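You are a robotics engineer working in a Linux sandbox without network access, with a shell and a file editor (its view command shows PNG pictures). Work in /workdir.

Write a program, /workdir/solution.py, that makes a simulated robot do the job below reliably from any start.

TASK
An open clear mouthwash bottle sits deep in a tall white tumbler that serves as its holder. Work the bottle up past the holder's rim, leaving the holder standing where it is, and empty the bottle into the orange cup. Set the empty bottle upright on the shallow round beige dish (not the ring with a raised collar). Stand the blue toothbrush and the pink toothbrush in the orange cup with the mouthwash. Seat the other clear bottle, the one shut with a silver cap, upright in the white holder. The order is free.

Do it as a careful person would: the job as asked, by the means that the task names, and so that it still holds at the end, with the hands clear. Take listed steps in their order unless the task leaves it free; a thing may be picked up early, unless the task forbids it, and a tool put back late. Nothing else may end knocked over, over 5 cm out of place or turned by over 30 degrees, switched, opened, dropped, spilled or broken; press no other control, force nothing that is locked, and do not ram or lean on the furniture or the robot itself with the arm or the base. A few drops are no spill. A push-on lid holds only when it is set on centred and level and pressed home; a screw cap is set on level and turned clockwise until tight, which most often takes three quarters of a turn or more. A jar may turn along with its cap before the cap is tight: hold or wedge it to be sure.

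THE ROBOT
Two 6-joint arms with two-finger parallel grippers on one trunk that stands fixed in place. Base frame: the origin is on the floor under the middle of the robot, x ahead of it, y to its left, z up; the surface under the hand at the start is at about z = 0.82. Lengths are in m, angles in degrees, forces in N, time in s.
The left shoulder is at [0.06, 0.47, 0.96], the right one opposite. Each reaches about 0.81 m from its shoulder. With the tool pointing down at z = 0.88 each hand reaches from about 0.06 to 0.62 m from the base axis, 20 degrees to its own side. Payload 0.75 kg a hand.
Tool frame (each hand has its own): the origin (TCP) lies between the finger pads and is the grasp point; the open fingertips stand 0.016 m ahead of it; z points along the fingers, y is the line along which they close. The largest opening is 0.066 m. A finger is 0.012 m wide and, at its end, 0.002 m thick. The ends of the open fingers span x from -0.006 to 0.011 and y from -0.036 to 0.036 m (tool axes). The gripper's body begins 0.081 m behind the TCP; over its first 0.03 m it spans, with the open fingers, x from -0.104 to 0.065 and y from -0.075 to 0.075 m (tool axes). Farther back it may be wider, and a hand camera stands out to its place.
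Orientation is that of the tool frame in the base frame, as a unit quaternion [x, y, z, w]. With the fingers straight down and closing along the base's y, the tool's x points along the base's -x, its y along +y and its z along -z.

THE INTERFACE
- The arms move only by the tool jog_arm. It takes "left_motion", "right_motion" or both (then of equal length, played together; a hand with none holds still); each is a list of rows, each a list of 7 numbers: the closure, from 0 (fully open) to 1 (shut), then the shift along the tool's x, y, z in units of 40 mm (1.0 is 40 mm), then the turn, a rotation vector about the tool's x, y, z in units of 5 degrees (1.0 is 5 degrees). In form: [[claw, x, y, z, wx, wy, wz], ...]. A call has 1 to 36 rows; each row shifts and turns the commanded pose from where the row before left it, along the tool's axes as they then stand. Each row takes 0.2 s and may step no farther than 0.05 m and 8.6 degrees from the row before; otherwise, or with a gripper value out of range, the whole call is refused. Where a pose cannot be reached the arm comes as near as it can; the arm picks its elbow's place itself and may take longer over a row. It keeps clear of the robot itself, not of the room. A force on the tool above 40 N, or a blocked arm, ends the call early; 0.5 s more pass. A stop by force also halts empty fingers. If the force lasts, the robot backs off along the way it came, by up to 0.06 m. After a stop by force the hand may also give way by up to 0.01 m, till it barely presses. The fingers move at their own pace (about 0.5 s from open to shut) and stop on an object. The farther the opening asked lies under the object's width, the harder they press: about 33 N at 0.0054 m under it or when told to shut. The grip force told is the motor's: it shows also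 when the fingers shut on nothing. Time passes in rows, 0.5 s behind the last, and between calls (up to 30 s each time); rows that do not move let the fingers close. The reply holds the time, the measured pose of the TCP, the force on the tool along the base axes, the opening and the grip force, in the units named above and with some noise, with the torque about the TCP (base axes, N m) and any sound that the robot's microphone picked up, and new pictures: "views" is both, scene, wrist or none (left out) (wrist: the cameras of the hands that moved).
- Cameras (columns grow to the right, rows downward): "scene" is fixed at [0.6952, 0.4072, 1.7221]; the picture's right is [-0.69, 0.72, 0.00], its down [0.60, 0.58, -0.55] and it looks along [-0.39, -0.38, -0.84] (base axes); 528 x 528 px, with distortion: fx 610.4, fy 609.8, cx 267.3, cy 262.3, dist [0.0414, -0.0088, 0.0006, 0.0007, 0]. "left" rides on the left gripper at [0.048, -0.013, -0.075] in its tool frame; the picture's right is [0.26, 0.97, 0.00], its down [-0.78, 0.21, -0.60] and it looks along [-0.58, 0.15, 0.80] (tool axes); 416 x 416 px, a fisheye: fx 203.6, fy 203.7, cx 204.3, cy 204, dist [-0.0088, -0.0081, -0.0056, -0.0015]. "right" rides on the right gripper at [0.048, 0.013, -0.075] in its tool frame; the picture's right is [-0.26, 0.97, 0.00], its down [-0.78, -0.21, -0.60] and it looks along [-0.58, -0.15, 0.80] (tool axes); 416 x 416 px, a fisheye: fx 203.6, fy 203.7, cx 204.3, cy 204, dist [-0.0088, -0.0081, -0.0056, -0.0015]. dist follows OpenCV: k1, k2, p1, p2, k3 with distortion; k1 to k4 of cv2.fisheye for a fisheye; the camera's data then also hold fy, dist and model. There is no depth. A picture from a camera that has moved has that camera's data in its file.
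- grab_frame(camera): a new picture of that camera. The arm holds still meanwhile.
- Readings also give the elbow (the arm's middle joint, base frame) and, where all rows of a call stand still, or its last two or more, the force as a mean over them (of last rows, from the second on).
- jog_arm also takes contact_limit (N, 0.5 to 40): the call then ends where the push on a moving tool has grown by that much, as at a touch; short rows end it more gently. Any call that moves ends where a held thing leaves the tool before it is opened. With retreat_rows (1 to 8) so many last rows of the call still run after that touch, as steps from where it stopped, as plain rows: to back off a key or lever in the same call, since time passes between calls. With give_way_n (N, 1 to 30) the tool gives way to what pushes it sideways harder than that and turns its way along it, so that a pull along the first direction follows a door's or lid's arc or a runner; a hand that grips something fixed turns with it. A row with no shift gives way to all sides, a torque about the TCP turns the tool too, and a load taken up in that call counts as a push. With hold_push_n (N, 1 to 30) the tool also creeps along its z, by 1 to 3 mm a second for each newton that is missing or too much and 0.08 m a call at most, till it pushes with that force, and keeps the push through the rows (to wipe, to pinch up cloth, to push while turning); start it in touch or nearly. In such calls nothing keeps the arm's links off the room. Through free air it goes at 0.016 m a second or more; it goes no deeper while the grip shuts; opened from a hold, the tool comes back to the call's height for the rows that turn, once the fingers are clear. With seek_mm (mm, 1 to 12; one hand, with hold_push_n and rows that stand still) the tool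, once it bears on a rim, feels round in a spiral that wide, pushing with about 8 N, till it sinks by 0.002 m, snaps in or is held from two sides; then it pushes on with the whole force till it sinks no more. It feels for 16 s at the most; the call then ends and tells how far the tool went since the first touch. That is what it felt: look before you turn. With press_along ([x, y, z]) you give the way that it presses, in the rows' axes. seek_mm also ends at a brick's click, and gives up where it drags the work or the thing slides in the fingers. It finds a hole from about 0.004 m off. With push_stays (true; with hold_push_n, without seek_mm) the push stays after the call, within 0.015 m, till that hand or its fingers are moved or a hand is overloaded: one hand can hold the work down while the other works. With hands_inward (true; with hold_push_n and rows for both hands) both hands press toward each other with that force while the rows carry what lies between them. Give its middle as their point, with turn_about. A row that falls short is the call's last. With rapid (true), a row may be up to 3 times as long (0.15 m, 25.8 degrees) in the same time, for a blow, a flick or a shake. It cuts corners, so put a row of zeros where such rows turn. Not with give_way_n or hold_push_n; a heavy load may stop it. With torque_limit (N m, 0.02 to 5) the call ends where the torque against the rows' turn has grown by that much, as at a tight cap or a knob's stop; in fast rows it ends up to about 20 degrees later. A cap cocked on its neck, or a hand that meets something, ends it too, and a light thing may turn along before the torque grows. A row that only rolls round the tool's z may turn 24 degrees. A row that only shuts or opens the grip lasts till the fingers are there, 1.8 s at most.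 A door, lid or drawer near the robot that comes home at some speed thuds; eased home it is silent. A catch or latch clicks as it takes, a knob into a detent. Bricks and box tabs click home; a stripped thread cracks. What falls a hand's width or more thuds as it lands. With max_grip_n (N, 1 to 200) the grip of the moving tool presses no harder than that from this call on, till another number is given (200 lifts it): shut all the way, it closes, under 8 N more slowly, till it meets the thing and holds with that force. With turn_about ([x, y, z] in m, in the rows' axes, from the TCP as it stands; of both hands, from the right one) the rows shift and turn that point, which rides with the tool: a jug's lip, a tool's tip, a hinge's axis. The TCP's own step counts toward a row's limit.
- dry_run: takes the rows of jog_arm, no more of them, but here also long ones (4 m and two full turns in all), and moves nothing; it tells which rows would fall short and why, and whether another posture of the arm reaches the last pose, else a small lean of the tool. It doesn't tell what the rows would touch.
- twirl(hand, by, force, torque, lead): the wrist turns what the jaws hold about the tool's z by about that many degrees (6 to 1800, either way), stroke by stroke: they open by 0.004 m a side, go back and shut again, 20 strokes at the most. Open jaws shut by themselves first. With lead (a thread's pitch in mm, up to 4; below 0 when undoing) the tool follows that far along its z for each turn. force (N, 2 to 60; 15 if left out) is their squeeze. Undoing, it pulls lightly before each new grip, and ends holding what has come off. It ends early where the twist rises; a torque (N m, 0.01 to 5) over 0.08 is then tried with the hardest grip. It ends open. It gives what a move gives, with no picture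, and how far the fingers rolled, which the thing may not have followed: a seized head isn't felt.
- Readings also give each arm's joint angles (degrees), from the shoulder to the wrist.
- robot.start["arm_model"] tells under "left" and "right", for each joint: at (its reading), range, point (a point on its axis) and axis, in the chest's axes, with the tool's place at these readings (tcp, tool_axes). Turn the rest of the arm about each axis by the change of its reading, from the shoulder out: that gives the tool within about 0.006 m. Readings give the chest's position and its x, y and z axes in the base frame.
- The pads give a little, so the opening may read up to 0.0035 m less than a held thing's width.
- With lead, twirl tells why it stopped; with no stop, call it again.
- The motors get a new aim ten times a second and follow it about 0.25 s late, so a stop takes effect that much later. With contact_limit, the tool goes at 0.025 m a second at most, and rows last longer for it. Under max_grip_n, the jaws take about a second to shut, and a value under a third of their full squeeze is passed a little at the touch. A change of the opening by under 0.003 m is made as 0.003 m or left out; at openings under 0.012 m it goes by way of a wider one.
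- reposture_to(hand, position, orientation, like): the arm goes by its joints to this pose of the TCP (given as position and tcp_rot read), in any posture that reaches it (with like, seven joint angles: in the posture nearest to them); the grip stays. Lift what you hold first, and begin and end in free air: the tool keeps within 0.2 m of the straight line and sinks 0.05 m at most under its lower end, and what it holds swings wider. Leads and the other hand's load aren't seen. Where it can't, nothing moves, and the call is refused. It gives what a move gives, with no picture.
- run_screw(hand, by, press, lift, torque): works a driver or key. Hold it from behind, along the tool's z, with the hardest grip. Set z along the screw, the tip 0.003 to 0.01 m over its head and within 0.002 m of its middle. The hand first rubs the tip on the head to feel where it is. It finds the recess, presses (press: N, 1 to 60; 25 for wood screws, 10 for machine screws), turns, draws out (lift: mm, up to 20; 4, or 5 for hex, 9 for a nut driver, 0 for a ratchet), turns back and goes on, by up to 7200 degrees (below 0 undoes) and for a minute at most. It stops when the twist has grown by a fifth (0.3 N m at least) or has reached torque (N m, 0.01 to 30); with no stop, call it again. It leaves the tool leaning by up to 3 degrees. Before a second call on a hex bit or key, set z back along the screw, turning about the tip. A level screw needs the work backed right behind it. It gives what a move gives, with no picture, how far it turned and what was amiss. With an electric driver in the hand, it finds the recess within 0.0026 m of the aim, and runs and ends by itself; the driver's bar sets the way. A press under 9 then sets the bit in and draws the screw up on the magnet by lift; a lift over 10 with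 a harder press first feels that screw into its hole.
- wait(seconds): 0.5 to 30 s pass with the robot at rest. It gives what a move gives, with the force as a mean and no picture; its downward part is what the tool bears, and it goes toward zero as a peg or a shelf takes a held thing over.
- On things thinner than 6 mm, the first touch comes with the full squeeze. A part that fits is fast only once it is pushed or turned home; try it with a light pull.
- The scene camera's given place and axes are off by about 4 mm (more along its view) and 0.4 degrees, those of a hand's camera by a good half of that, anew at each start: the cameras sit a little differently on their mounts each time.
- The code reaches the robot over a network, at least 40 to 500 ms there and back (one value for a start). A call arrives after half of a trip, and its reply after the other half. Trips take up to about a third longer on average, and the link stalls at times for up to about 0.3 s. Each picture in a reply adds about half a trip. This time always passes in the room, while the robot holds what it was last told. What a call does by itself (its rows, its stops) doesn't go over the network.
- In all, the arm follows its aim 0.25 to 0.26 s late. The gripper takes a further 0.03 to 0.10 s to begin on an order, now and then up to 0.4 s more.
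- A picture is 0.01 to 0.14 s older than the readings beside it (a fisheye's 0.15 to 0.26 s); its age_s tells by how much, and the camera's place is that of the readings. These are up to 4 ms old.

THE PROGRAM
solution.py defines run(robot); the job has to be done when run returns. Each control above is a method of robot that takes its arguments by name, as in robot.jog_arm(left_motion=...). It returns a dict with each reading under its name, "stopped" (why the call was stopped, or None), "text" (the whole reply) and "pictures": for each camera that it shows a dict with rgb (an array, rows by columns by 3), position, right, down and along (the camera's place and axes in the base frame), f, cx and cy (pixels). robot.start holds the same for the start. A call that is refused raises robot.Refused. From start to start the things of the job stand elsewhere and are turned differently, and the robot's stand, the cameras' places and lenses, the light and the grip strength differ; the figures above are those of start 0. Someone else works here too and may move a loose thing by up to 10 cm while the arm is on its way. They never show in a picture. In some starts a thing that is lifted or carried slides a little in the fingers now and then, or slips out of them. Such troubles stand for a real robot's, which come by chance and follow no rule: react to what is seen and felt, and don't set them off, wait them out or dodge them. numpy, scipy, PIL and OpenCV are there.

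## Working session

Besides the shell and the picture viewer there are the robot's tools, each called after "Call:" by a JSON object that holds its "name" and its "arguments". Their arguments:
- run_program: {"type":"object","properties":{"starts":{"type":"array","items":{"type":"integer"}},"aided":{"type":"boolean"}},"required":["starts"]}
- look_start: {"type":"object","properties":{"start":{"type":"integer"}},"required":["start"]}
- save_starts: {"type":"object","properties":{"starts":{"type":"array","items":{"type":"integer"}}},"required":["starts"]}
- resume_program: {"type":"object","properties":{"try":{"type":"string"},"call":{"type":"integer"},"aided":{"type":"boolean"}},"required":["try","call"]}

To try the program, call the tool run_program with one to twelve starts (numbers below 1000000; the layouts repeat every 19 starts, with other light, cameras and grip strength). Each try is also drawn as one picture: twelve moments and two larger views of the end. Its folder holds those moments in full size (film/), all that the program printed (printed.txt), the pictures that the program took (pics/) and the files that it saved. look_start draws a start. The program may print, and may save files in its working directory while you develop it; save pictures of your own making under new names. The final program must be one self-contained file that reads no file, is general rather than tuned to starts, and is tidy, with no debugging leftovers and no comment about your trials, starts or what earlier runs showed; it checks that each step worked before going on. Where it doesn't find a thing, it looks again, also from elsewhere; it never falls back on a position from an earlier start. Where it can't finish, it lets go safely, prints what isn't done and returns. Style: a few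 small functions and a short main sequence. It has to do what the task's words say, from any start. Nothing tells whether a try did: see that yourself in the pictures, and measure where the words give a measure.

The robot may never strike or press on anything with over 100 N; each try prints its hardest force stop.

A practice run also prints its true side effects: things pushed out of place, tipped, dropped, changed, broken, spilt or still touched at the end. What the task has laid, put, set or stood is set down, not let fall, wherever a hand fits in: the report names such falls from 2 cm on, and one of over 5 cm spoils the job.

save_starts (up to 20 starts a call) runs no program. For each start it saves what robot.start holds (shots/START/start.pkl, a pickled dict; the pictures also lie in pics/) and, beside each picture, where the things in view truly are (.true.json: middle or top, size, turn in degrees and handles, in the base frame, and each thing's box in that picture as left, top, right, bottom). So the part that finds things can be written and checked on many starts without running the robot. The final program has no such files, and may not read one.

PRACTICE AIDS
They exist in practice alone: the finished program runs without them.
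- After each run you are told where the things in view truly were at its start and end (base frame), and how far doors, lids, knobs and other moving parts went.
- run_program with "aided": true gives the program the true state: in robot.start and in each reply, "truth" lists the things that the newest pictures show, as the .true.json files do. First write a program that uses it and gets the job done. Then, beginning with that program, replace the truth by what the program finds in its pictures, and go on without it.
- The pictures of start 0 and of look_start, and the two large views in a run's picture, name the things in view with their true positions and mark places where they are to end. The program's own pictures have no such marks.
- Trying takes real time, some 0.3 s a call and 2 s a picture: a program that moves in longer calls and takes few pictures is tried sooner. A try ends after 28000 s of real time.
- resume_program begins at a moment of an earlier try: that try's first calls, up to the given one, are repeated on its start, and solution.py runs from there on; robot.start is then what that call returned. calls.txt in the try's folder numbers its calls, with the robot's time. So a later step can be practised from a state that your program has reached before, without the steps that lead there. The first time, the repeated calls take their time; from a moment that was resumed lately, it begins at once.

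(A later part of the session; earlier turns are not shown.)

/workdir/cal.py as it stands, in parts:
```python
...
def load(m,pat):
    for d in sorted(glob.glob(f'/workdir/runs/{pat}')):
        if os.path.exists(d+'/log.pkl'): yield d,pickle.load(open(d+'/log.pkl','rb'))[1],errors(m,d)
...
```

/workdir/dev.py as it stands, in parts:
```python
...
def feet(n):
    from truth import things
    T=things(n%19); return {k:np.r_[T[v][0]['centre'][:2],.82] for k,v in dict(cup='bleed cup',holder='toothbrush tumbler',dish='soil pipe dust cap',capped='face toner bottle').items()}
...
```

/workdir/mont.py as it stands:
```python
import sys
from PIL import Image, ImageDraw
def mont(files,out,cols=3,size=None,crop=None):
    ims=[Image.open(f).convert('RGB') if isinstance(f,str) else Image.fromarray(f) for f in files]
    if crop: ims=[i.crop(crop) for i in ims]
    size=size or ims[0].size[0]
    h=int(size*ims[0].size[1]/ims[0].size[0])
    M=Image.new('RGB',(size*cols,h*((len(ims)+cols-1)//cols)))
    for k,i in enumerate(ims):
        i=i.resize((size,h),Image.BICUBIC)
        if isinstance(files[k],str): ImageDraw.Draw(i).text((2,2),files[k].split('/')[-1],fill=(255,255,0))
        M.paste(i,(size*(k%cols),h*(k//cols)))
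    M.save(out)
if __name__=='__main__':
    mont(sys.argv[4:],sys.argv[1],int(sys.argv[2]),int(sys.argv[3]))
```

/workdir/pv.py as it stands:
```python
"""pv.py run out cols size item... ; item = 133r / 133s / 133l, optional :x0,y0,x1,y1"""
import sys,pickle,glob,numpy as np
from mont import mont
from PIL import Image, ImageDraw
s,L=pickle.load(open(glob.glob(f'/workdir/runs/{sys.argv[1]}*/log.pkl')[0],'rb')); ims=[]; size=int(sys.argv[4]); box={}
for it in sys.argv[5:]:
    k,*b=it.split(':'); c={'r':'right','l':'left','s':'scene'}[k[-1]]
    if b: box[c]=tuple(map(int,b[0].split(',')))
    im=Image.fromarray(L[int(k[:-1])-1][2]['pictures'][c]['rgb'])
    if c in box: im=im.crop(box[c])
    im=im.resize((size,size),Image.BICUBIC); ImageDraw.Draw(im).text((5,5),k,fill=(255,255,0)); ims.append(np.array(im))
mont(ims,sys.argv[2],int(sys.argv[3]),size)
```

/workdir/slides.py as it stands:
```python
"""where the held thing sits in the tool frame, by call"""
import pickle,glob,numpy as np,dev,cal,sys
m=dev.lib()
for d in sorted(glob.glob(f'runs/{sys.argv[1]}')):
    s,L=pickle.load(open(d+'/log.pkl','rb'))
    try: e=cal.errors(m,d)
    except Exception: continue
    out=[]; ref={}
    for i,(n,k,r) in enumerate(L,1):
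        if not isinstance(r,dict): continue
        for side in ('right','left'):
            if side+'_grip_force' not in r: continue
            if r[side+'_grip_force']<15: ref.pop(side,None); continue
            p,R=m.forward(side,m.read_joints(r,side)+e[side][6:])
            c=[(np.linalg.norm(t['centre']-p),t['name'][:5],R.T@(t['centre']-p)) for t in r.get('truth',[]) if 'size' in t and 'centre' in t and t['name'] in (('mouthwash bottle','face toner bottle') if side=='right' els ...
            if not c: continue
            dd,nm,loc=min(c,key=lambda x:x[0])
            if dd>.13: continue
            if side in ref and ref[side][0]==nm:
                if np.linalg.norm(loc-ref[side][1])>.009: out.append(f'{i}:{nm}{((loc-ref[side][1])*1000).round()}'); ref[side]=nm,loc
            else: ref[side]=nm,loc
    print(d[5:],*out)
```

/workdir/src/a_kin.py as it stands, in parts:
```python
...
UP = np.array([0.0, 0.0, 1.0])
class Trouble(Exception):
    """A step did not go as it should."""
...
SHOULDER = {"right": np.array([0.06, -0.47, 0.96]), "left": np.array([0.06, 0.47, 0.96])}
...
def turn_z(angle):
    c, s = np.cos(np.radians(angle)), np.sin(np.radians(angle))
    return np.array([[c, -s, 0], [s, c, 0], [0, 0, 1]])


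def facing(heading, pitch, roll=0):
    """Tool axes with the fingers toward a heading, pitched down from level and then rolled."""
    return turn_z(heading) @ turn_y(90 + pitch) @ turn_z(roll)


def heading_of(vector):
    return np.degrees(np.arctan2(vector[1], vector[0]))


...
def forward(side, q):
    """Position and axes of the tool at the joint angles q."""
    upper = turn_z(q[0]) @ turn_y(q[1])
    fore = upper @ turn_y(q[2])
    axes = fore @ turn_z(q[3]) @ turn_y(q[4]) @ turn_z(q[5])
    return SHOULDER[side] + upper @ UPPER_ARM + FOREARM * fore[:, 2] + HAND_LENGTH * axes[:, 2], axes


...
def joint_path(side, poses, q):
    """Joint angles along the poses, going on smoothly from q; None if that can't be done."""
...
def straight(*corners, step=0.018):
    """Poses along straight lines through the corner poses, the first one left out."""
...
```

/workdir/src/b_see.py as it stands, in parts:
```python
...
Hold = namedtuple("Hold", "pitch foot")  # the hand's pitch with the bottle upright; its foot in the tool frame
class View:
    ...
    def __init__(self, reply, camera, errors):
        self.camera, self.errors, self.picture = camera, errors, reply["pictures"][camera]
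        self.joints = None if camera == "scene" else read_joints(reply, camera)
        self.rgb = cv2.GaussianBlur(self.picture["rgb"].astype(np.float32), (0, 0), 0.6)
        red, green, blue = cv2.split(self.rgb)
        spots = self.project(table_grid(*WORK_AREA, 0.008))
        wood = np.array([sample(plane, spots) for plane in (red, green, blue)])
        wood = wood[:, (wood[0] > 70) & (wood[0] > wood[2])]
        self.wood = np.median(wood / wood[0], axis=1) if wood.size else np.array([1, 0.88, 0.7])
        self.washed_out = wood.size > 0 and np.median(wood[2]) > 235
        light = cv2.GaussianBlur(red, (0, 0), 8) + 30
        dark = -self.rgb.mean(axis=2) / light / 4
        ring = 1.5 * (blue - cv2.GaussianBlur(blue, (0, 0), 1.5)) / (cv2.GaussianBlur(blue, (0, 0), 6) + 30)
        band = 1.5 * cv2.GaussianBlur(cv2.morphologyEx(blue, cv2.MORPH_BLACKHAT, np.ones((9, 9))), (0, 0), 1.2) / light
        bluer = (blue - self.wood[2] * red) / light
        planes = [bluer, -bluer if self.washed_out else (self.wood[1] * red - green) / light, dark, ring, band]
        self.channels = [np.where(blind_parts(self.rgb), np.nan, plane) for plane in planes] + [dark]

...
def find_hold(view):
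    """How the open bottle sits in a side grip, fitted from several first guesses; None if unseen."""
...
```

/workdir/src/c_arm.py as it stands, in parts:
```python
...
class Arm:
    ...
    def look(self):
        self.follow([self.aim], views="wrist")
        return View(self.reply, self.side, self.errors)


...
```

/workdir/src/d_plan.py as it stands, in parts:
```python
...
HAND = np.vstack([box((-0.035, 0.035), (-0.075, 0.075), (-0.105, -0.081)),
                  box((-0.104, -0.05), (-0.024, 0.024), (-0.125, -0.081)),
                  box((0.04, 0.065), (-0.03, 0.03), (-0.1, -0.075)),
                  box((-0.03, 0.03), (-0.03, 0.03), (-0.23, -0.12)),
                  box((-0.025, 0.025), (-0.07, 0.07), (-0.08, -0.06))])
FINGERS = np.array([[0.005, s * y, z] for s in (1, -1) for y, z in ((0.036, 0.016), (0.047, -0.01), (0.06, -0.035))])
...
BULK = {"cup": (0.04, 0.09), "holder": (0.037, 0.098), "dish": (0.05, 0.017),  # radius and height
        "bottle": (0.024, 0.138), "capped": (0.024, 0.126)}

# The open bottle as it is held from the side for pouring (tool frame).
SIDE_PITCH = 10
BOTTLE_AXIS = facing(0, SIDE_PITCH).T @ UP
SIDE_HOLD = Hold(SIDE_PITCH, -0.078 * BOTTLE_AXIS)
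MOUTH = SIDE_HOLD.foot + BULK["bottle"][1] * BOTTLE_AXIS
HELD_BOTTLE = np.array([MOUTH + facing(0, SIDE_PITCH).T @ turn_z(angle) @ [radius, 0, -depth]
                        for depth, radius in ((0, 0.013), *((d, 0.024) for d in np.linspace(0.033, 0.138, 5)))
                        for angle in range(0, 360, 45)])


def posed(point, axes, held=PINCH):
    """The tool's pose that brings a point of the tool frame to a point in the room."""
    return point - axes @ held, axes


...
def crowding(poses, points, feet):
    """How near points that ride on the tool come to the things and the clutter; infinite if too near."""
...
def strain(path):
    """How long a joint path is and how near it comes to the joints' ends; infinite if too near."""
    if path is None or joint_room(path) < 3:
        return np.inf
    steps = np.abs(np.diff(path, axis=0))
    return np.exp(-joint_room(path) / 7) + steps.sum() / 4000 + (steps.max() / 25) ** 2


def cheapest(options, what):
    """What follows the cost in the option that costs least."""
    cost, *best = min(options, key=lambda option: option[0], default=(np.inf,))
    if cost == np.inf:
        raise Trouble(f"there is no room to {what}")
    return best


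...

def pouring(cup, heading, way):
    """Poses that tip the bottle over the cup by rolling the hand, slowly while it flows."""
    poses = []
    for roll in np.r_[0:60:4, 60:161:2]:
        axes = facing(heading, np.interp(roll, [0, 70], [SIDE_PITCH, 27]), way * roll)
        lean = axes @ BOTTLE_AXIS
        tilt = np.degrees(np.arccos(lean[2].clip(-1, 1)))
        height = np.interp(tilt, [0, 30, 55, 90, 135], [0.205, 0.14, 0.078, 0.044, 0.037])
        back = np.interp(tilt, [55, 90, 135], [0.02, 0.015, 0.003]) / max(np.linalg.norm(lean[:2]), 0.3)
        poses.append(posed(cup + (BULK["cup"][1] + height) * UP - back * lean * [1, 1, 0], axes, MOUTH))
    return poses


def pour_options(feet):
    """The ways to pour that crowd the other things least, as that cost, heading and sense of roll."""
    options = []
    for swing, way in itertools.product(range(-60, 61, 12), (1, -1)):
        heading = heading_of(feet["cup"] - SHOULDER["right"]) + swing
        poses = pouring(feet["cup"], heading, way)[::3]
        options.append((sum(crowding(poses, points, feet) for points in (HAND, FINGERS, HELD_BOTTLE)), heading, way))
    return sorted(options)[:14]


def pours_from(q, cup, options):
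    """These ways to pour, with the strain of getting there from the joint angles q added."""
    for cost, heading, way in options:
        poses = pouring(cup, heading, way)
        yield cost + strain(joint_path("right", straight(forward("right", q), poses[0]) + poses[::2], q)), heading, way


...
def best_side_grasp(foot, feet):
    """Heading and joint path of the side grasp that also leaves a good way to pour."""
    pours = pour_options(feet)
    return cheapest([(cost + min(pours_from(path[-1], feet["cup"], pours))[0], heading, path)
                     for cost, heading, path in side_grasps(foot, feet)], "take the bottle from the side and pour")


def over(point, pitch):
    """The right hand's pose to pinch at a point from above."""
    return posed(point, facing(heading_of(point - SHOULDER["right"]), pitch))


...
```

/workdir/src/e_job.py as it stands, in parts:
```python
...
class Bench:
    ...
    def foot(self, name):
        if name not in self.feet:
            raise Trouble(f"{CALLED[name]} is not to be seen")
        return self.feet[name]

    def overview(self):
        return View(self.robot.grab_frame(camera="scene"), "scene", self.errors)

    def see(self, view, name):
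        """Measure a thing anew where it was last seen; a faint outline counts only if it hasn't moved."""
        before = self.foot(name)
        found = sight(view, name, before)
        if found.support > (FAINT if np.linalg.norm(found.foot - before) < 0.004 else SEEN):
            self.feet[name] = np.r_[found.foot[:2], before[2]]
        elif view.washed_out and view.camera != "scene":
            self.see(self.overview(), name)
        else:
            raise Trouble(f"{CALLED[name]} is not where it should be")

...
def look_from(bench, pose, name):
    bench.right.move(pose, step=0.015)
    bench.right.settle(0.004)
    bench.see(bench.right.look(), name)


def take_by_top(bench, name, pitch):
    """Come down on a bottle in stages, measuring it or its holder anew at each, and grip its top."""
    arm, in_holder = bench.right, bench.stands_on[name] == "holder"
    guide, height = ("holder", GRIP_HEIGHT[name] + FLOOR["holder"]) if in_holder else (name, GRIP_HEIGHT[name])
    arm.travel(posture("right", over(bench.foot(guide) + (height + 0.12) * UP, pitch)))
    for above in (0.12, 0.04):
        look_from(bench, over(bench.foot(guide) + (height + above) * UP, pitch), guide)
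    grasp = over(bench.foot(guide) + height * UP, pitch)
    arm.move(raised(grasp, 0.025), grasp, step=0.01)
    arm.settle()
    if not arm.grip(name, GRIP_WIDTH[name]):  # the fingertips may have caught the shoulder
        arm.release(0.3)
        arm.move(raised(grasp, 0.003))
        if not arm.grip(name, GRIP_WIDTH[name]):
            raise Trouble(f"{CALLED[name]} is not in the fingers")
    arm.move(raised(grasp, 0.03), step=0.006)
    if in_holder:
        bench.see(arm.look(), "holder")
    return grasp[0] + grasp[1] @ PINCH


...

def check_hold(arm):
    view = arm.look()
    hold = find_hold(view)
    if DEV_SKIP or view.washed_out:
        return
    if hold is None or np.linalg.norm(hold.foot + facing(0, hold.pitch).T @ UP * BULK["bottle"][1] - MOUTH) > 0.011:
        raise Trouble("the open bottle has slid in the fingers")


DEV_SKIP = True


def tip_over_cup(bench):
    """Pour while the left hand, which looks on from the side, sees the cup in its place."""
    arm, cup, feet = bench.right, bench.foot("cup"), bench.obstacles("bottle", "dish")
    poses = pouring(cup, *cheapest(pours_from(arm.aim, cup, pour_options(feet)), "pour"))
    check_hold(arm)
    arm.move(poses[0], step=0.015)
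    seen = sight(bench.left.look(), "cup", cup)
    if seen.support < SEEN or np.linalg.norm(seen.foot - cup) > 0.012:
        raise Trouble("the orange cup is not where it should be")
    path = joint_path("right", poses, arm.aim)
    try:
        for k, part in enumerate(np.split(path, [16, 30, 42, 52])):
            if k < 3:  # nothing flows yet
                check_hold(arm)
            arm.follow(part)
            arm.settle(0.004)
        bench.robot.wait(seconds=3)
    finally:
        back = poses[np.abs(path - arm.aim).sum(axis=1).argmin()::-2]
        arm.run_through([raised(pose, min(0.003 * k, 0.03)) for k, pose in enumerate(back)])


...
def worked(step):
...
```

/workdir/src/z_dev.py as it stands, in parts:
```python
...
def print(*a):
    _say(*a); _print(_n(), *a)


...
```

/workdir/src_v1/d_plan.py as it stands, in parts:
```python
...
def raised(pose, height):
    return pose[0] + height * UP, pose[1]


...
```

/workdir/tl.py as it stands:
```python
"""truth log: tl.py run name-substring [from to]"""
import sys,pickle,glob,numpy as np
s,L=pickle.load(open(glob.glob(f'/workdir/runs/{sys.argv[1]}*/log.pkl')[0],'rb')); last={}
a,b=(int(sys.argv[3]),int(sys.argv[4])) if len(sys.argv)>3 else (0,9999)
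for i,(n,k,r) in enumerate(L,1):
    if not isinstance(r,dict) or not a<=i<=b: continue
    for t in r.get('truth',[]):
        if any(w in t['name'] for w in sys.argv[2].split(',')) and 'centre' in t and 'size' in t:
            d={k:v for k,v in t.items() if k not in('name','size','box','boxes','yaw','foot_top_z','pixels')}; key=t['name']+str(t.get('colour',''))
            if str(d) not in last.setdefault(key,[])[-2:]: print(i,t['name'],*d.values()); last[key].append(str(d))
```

```bash
cd /workdir; python pv.py 015_start49 /tmp/a.png 3 416 56r 58r 132r; python slides.py '015_*'; python tl.py 015_start29 mouthwash 80 110
```

```text
015_start29 85:mouth[15. -1. 11.] 140:tooth[  3. -14.   3.] 164:tooth[  6. -12.   1.]
015_start33
015_start36 92:mouth[ 4.  9. -1.] 99:mouth[ -4. -10.  -1.] 136:tooth[ 2. -9.  1.] 159:tooth[ 3. -9.  0.]
015_start45
015_start47 99:mouth[-5.  5.  6.] 140:tooth[ 6. -8.  2.] 166:tooth[ 9. -8.  1.]
015_start48 137:tooth[  3. -14.   2.] 161:tooth[  5. -12.   2.]
015_start49 188:mouth[-1. 10.  4.] 190:mouth[ -1. -11.  -7.] 223:tooth[ 5. 12.  9.] 247:tooth[ 6. 12.  3.]
015_start50
80 mouthwash bottle [0.301, -0.257, 0.893] 0
84 mouthwash bottle [0.3, -0.254, 0.893] 0
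85 mouthwash bottle [0.308, -0.256, 1.033] 0
86 mouthwash bottle [0.308, -0.255, 1.033] 0
87 mouthwash bottle [0.389, -0.002, 1.025] 0
88 mouthwash bottle [0.39, -0.001, 1.026] 0
89 mouthwash bottle [0.39, -0.001, 1.026] 1
90 mouthwash bottle [0.372, 0.09, 0.933] 57
91 mouthwash bottle [0.372, 0.091, 0.933] 57
92 mouthwash bottle [0.39, 0.101, 0.943] 82
93 mouthwash bottle [0.391, 0.101, 0.943] 82
94 mouthwash bottle [0.41, 0.092, 0.963] 102
95 mouthwash bottle [0.412, 0.092, 0.971] 103
96 mouthwash bottle [0.426, 0.073, 0.99] 118
97 mouthwash bottle [0.44, 0.036, 1.008] 135
98 mouthwash bottle [0.44, 0.036, 1.009] 135
99 mouthwash bottle [0.392, 0.101, 0.975] 78
100 mouthwash bottle [0.391, 0.009, 1.049] 7
102 mouthwash bottle [0.142, -0.256, 1.079] 44
103 mouthwash bottle [0.143, -0.257, 1.079] 44
104 mouthwash bottle [0.295, -0.26, 1.051] 2
105 mouthwash bottle [0.301, -0.261, 0.924] 1
106 mouthwash bottle [0.297, -0.262, 0.92] 1
107 mouthwash bottle [0.3, -0.26, 0.925] 0
108 mouthwash bottle [0.298, -0.261, 0.907] 0
109 mouthwash bottle [0.299, -0.261, 0.905] 0
110 mouthwash bottle [0.299, -0.261, 0.902] 1
```

View /tmp/a.png

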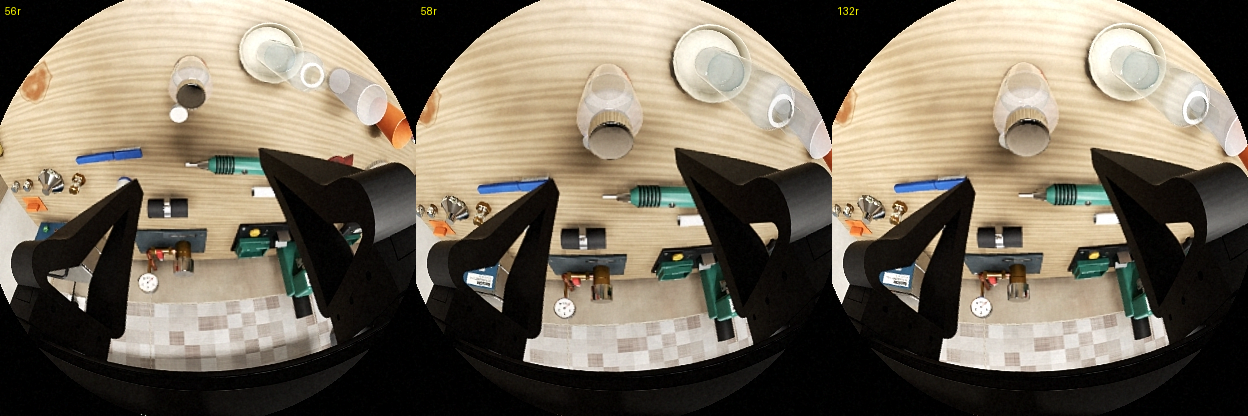

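```bash
cd /workdir; head -16 runs/015_start33/notes.txt; sed -n 30,37p runs/015_start33/calls.txt; python pv.py 015_start33 /tmp/a.png 3 416 32r 34r 35s
```

```text
1 release 0.066 [0.2 0.2 0.1]
2 release 0.066 [-0.1  0.   0.1]
29 find cup [377.  63.]
29 find holder [320. -69.]
29 find dish [427. -97.]
29 find capped [ 325. -195.]
29 find bottle None
32 r holder [ 0.9 -0.8  0. ] s0.24
33 s holder [-0.2  0.  -0.1] s0.61
35 r holder [ 0.9 -0.6  1.6] s0.33
35 Trouble: the white holder is not where it should be.
36 release 0.066 [-4.1  0.5  1.4]
37 release 0.066 [-1.   0.  -1.2]
66 find cup [377.  63.]
66 find holder [320. -69.]
66 find dish [427. -97.]
30 70.2 s reposture_to
31 71.0 s jog_arm
32 71.8 s jog_arm
33 72.0 s grab_frame
34 74.0 s jog_arm
35 74.8 s jog_arm
36 75.9 s jog_arm
37 76.9 s jog_armTraceback (most recent call last):
  File "/workdir/pv.py", line 9, in <module>
    im=Image.fromarray(L[int(k[:-1])-1][2]['pictures'][c]['rgb'])
                       ~~~~~~~~~~~~~~~~~~~~~~~~~~~~~~~^^^
KeyError: 'right'
```

View /tmp/a.png

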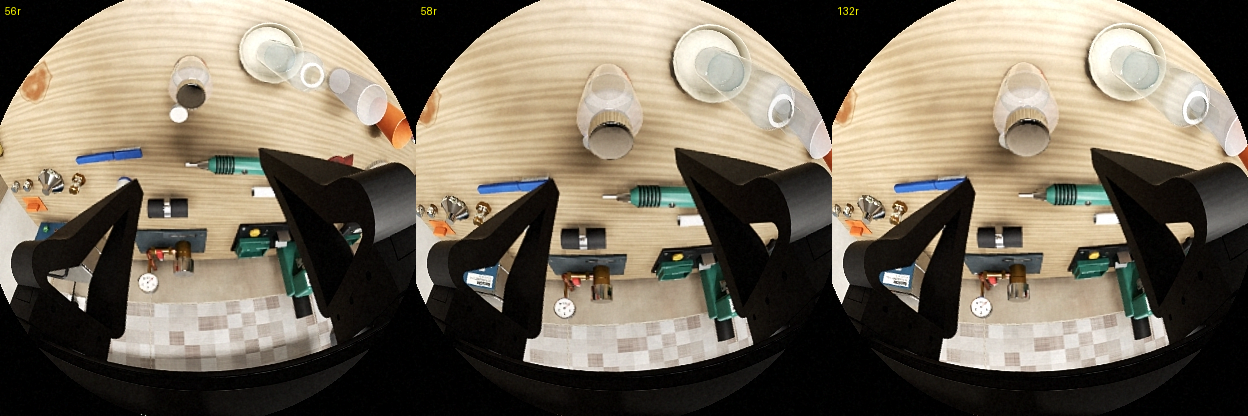

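```bash
cd /workdir; python pv.py 015_start33 /tmp/a.png 3 416 32r 35r 33s
```

```text
(no output)
```

View /tmp/a.png

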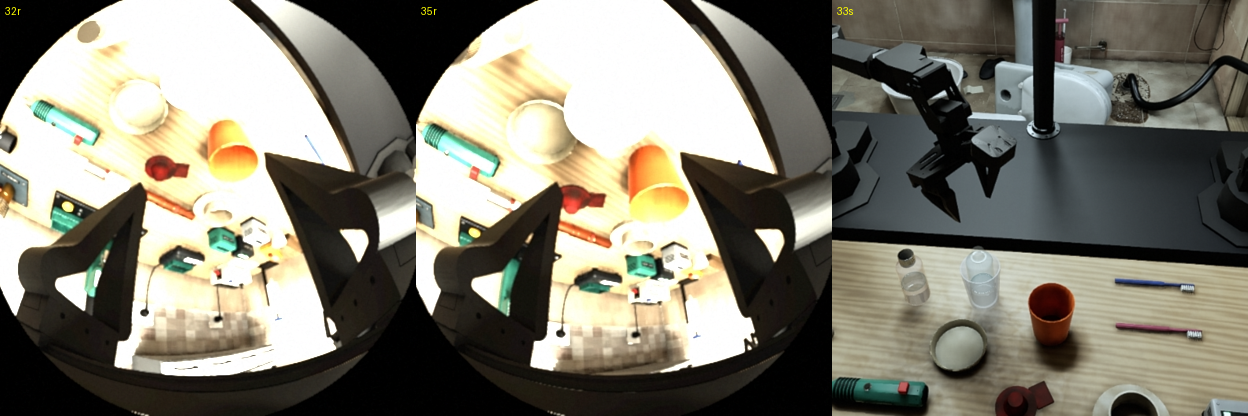

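```bash
cd /workdir; cat > t40.py <<'EOF'
import pickle,glob,numpy as np
for d in sorted(glob.glob('runs/01[145]_*')):
    s,L=pickle.load(open(d+'/log.pkl','rb')); f={'left':[],'right':[],'scene':[]}
    for n,k,r in L:
        if isinstance(r,dict):
            for c,p in r.get('pictures',{}).items(): f[c].append(np.mean(p['rgb'].min(axis=2)>245))
    print(d[5:],*[f'{c[0]} {min(v):.3f}-{max(v):.3f}' for c,v in f.items() if v])
EOF
python t40.py
```

```text
011_start28 l 0.000-0.003 r 0.000-0.006 s 0.001-0.001
011_start29 l 0.000-0.002 r 0.000-0.002 s 0.001-0.001
011_start30 l 0.001-0.018 r 0.000-0.008 s 0.000-0.000
011_start31 l 0.000-0.003 r 0.000-0.003 s 0.001-0.001
011_start32 l 0.000-0.003 r 0.000-0.002 s 0.000-0.000
011_start33 l 0.000-0.001 r 0.263-0.383 s 0.000-0.000
011_start34 l 0.000-0.021 r 0.000-0.033 s 0.004-0.004
011_start35 l 0.000-0.005 r 0.000-0.006 s 0.001-0.001
014_start29 l 0.000-0.001 r 0.000-0.002 s 0.001-0.001
014_start33 l 0.000-0.001 r 0.263-0.381 s 0.000-0.000
014_start36 l 0.000-0.003 r 0.002-0.008 s 0.001-0.001
014_start37 l 0.002-0.076 r 0.000-0.004 s 0.007-0.008
014_start38 l 0.000-0.007 r 0.000-0.007 s 0.005-0.005
014_start39 l 0.000-0.003 r 0.000-0.048 s 0.003-0.003
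014_start40 l 0.000-0.003 r 0.000-0.006 s 0.000-0.000
014_start41 l 0.000-0.012 r 0.000-0.008 s 0.000-0.000
014_start42 l 0.000-0.004 r 0.000-0.015 s 0.002-0.002
014_start43 l 0.000-0.001 r 0.000-0.003 s 0.001-0.001
014_start45 l 0.000-0.008 r 0.000-0.007 s 0.003-0.003
014_start46 l 0.000-0.009 r 0.000-0.017 s 0.000-0.000
015_start29 l 0.000-0.001 r 0.000-0.002 s 0.001-0.001
015_start33 l 0.000-0.002 r 0.245-0.401 s 0.000-0.000
015_start36 l 0.000-0.003 r 0.000-0.009 s 0.001-0.001
015_start45 l 0.000-0.006 r 0.000-0.005 s 0.003-0.003
015_start47 l 0.000-0.016 r 0.000-0.040 s 0.000-0.000
015_start48 l 0.000-0.001 r 0.000-0.004 s 0.004-0.004
015_start49 l 0.000-0.009 r 0.000-0.017 s 0.040-0.042
015_start50 l 0.000-0.002 r 0.000-0.001 s 0.001-0.001
```

```bash
cd /workdir; cp -r src src_v4; python - <<'EOF'
import re
def sub(path, old, new):
    s=open(path).read(); assert s.count(old)==1, (path, old, s.count(old)); open(path,'w').write(s.replace(old,new))
sub('src/b_see.py', "self.washed_out = wood.size > 0 and np.median(wood[2]) > 235", "self.washed_out = np.mean(self.rgb.min(axis=2) > 245) > 0.15")
sub('src/d_plan.py', '''# The open bottle as it is held from the side for pouring (tool frame).
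SIDE_PITCH = 10
BOTTLE_AXIS = facing(0, SIDE_PITCH).T @ UP
SIDE_HOLD = Hold(SIDE_PITCH, -0.078 * BOTTLE_AXIS)
MOUTH = SIDE_HOLD.foot + BULK["bottle"][1] * BOTTLE_AXIS
HELD_BOTTLE = np.array([MOUTH + facing(0, SIDE_PITCH).T @ turn_z(angle) @ [radius, 0, -depth]
                        for depth, radius in ((0, 0.013), *((d, 0.024) for d in np.linspace(0.033, 0.138, 5)))
                        for angle in range(0, 360, 45)])

''', '''# The open bottle: how it is held from the side for pouring; its mouth and its skin, from its foot.
SIDE_HOLD = Hold(10, -0.078 * UP @ facing(0, 10))
MOUTH = BULK["bottle"][1] * UP
BOTTLE_SKIN = np.array([turn_z(angle) @ [radius, 0, height] for angle in range(0, 360, 45)
                        for height, radius in ((MOUTH[2], 0.013), *((h, 0.024) for h in np.linspace(0, 0.105, 5)))])


def in_hand(hold, points):
    """Where points of the open bottle lie in the tool frame."""
    return hold.foot + points @ facing(0, hold.pitch)

''')
sub('src/d_plan.py', 'def pouring(cup, heading, way):', 'def pouring(cup, hold, heading, way):')
sub('src/d_plan.py', '[SIDE_PITCH, 27]), way * roll)\n        lean = axes @ BOTTLE_AXIS', '[hold.pitch, 27]), way * roll)\n        lean = axes @ facing(0, hold.pitch).T @ UP')
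sub('src/d_plan.py', '''        poses.append(posed(cup + (BULK["cup"][1] + height) * UP - back * lean * [1, 1, 0], axes, MOUTH))''',
 '''        mouth = cup + (BULK["cup"][1] + height) * UP - back * lean * [1, 1, 0]
        poses.append(posed(mouth, axes, in_hand(hold, MOUTH)))''')
sub('src/d_plan.py', '''def pour_options(feet):
    """The ways to pour that crowd the other things least, as that cost, heading and sense of roll."""
    options = []
    for swing, way in itertools.product(range(-60, 61, 12), (1, -1)):
        heading = heading_of(feet["cup"] - SHOULDER["right"]) + swing
        poses = pouring(feet["cup"], heading, way)[::3]
        options.append((sum(crowding(poses, points, feet) for points in (HAND, FINGERS, HELD_BOTTLE)), heading, way))
    return sorted(options)[:14]


def pours_from(q, cup, options):
    """These ways to pour, with the strain of getting there from the joint angles q added."""
    for cost, heading, way in options:
        poses = pouring(cup, heading, way)
        yield cost + strain(joint_path("right", straight(forward("right", q), poses[0]) + poses[::2], q)), heading, way
''', '''def pour_options(feet, hold):
    """The ways to pour that crowd the other things least, each as that cost and its poses."""
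    options, bodies = [], (HAND, FINGERS, in_hand(hold, BOTTLE_SKIN))
    for swing, way in itertools.product(range(-60, 61, 12), (1, -1)):
        poses = pouring(feet["cup"], hold, heading_of(feet["cup"] - SHOULDER["right"]) + swing, way)
        options.append((sum(crowding(poses[::3], points, feet) for points in bodies), poses))
    return sorted(options, key=lambda option: option[0])[:14]


def pours_from(q, options):
    """These ways to pour, with the strain of getting there from the joint angles q added."""
    return [(cost + strain(joint_path("right", straight(forward("right", q), poses[0]) + poses[::2], q)), poses)
            for cost, poses in options]
''')
sub('src/d_plan.py', '''    pours = pour_options(feet)
    return cheapest([(cost + min(pours_from(path[-1], feet["cup"], pours))[0], heading, path)
''', '''    pours = pour_options(feet, SIDE_HOLD)
    return cheapest([(cost + min(more for more, _ in pours_from(path[-1], pours)), heading, path)
''')
sub('src/e_job.py', '''        elif view.washed_out and view.camera != "scene":
            self.see(self.overview(), name)
''', '''        elif view.camera != "scene":
            self.see(self.overview(), name)
''')
sub('src/e_job.py', '''    for above in (0.12, 0.04):
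        look_from(bench, over(bench.foot(guide) + (height + above) * UP, pitch), guide)
''', '''    for above in (0.12, 0.04):
        pose = over(bench.foot(guide) + (height + above) * UP, pitch)
        if not worked(partial(look_from, bench, pose, guide)):  # the cap may mirror the table's colour
            look_from(bench, raised(pose, 0.06), guide)
''')
sub('src/e_job.py', '''def check_hold(arm):
    view = arm.look()
    hold = find_hold(view)
    if DEV_SKIP or view.washed_out:
        return
    if hold is None or np.linalg.norm(hold.foot + facing(0, hold.pitch).T @ UP * BULK["bottle"][1] - MOUTH) > 0.011:
        raise Trouble("the open bottle has slid in the fingers")


DEV_SKIP = True
''', '''def see_hold(arm, expected, within):
    """How the open bottle sits in the fingers, which has to be about as expected."""
    view = arm.look()
    hold = expected if view.washed_out else find_hold(view)
    if hold is None or hold.pitch > 22 or np.linalg.norm(in_hand(hold, MOUTH) - in_hand(expected, MOUTH)) > within:
        raise Trouble("the open bottle has slid in the fingers")
    return hold
''')
sub('src/e_job.py', '''    poses = pouring(cup, *cheapest(pours_from(arm.aim, cup, pour_options(feet)), "pour"))
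    check_hold(arm)
''', '''    hold = see_hold(arm, SIDE_HOLD, 0.024)
    poses, = cheapest(pours_from(arm.aim, pour_options(feet, hold)), "pour")
''')
sub('src/e_job.py', "                check_hold(arm)\n", "                see_hold(arm, hold, 0.012)\n")
EOF
./build.sh; cat smoke.py | head -70
```

```text
1235 solution.py
import fake, sys, os, numpy as np, dev
m=fake.load(); os.chdir('/tmp')
for n in map(int,sys.argv[1:]):
    T=dev.feet(n); f=fake.Fake(m,n)
    m.calibrate=lambda *a:None; m.find=lambda v,name,*a:T.get(name); m.sight=lambda v,name,foot,*a:m.Sighting(v,name,foot,.9,None); m.holds_liquid=lambda *a:True
    m.find_lying_brush=lambda v,c:(T['holder']+[-.06+.1*(c=='pink'),.25,.005],np.array([0,1.,0]))
    m.find_standing_brush=lambda v,c,cup:np.array([.017,.017,.008])+np.outer(np.linspace(0,.145,30),[-.4,-.4,.82])
    if not hasattr(m,'g0'): m.g0=m.Arm.grip
    def grip(a,n,w): f.held=w; return m.g0(a,n,w)
    m.find_hold=lambda v:m.SIDE_HOLD
    def sd(a,p,*r,**k): a.move(m.raised(p,.03)); a.move(m.raised(p,-.012)); a.move(p)
    m.Arm.grip=grip; m.Arm.touch_down=sd; m.FRICTION[:]=0; m.SAG_PER_NM[:]=0
    m.run(f); print(n,f.n,end='; ',flush=True)
```

```bash
cd /workdir; time python smoke.py 0 1 2 3 4 5 6 7 8 9 10 11 12 13 14 15 16 17 18 2>&1 | tail -5
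```

```text
0 143; 1 143; 2 144; 3 143; 4 143; 5 143; 6 143; 7 143; 8 143; 9 143; 10 143; 11 143; 12 143; 13 143; 14 143; 15 143; 16 143; 17 143; 18 143; 
real	1m59.063s
user	1m55.355s
sys	0m5.189s
```

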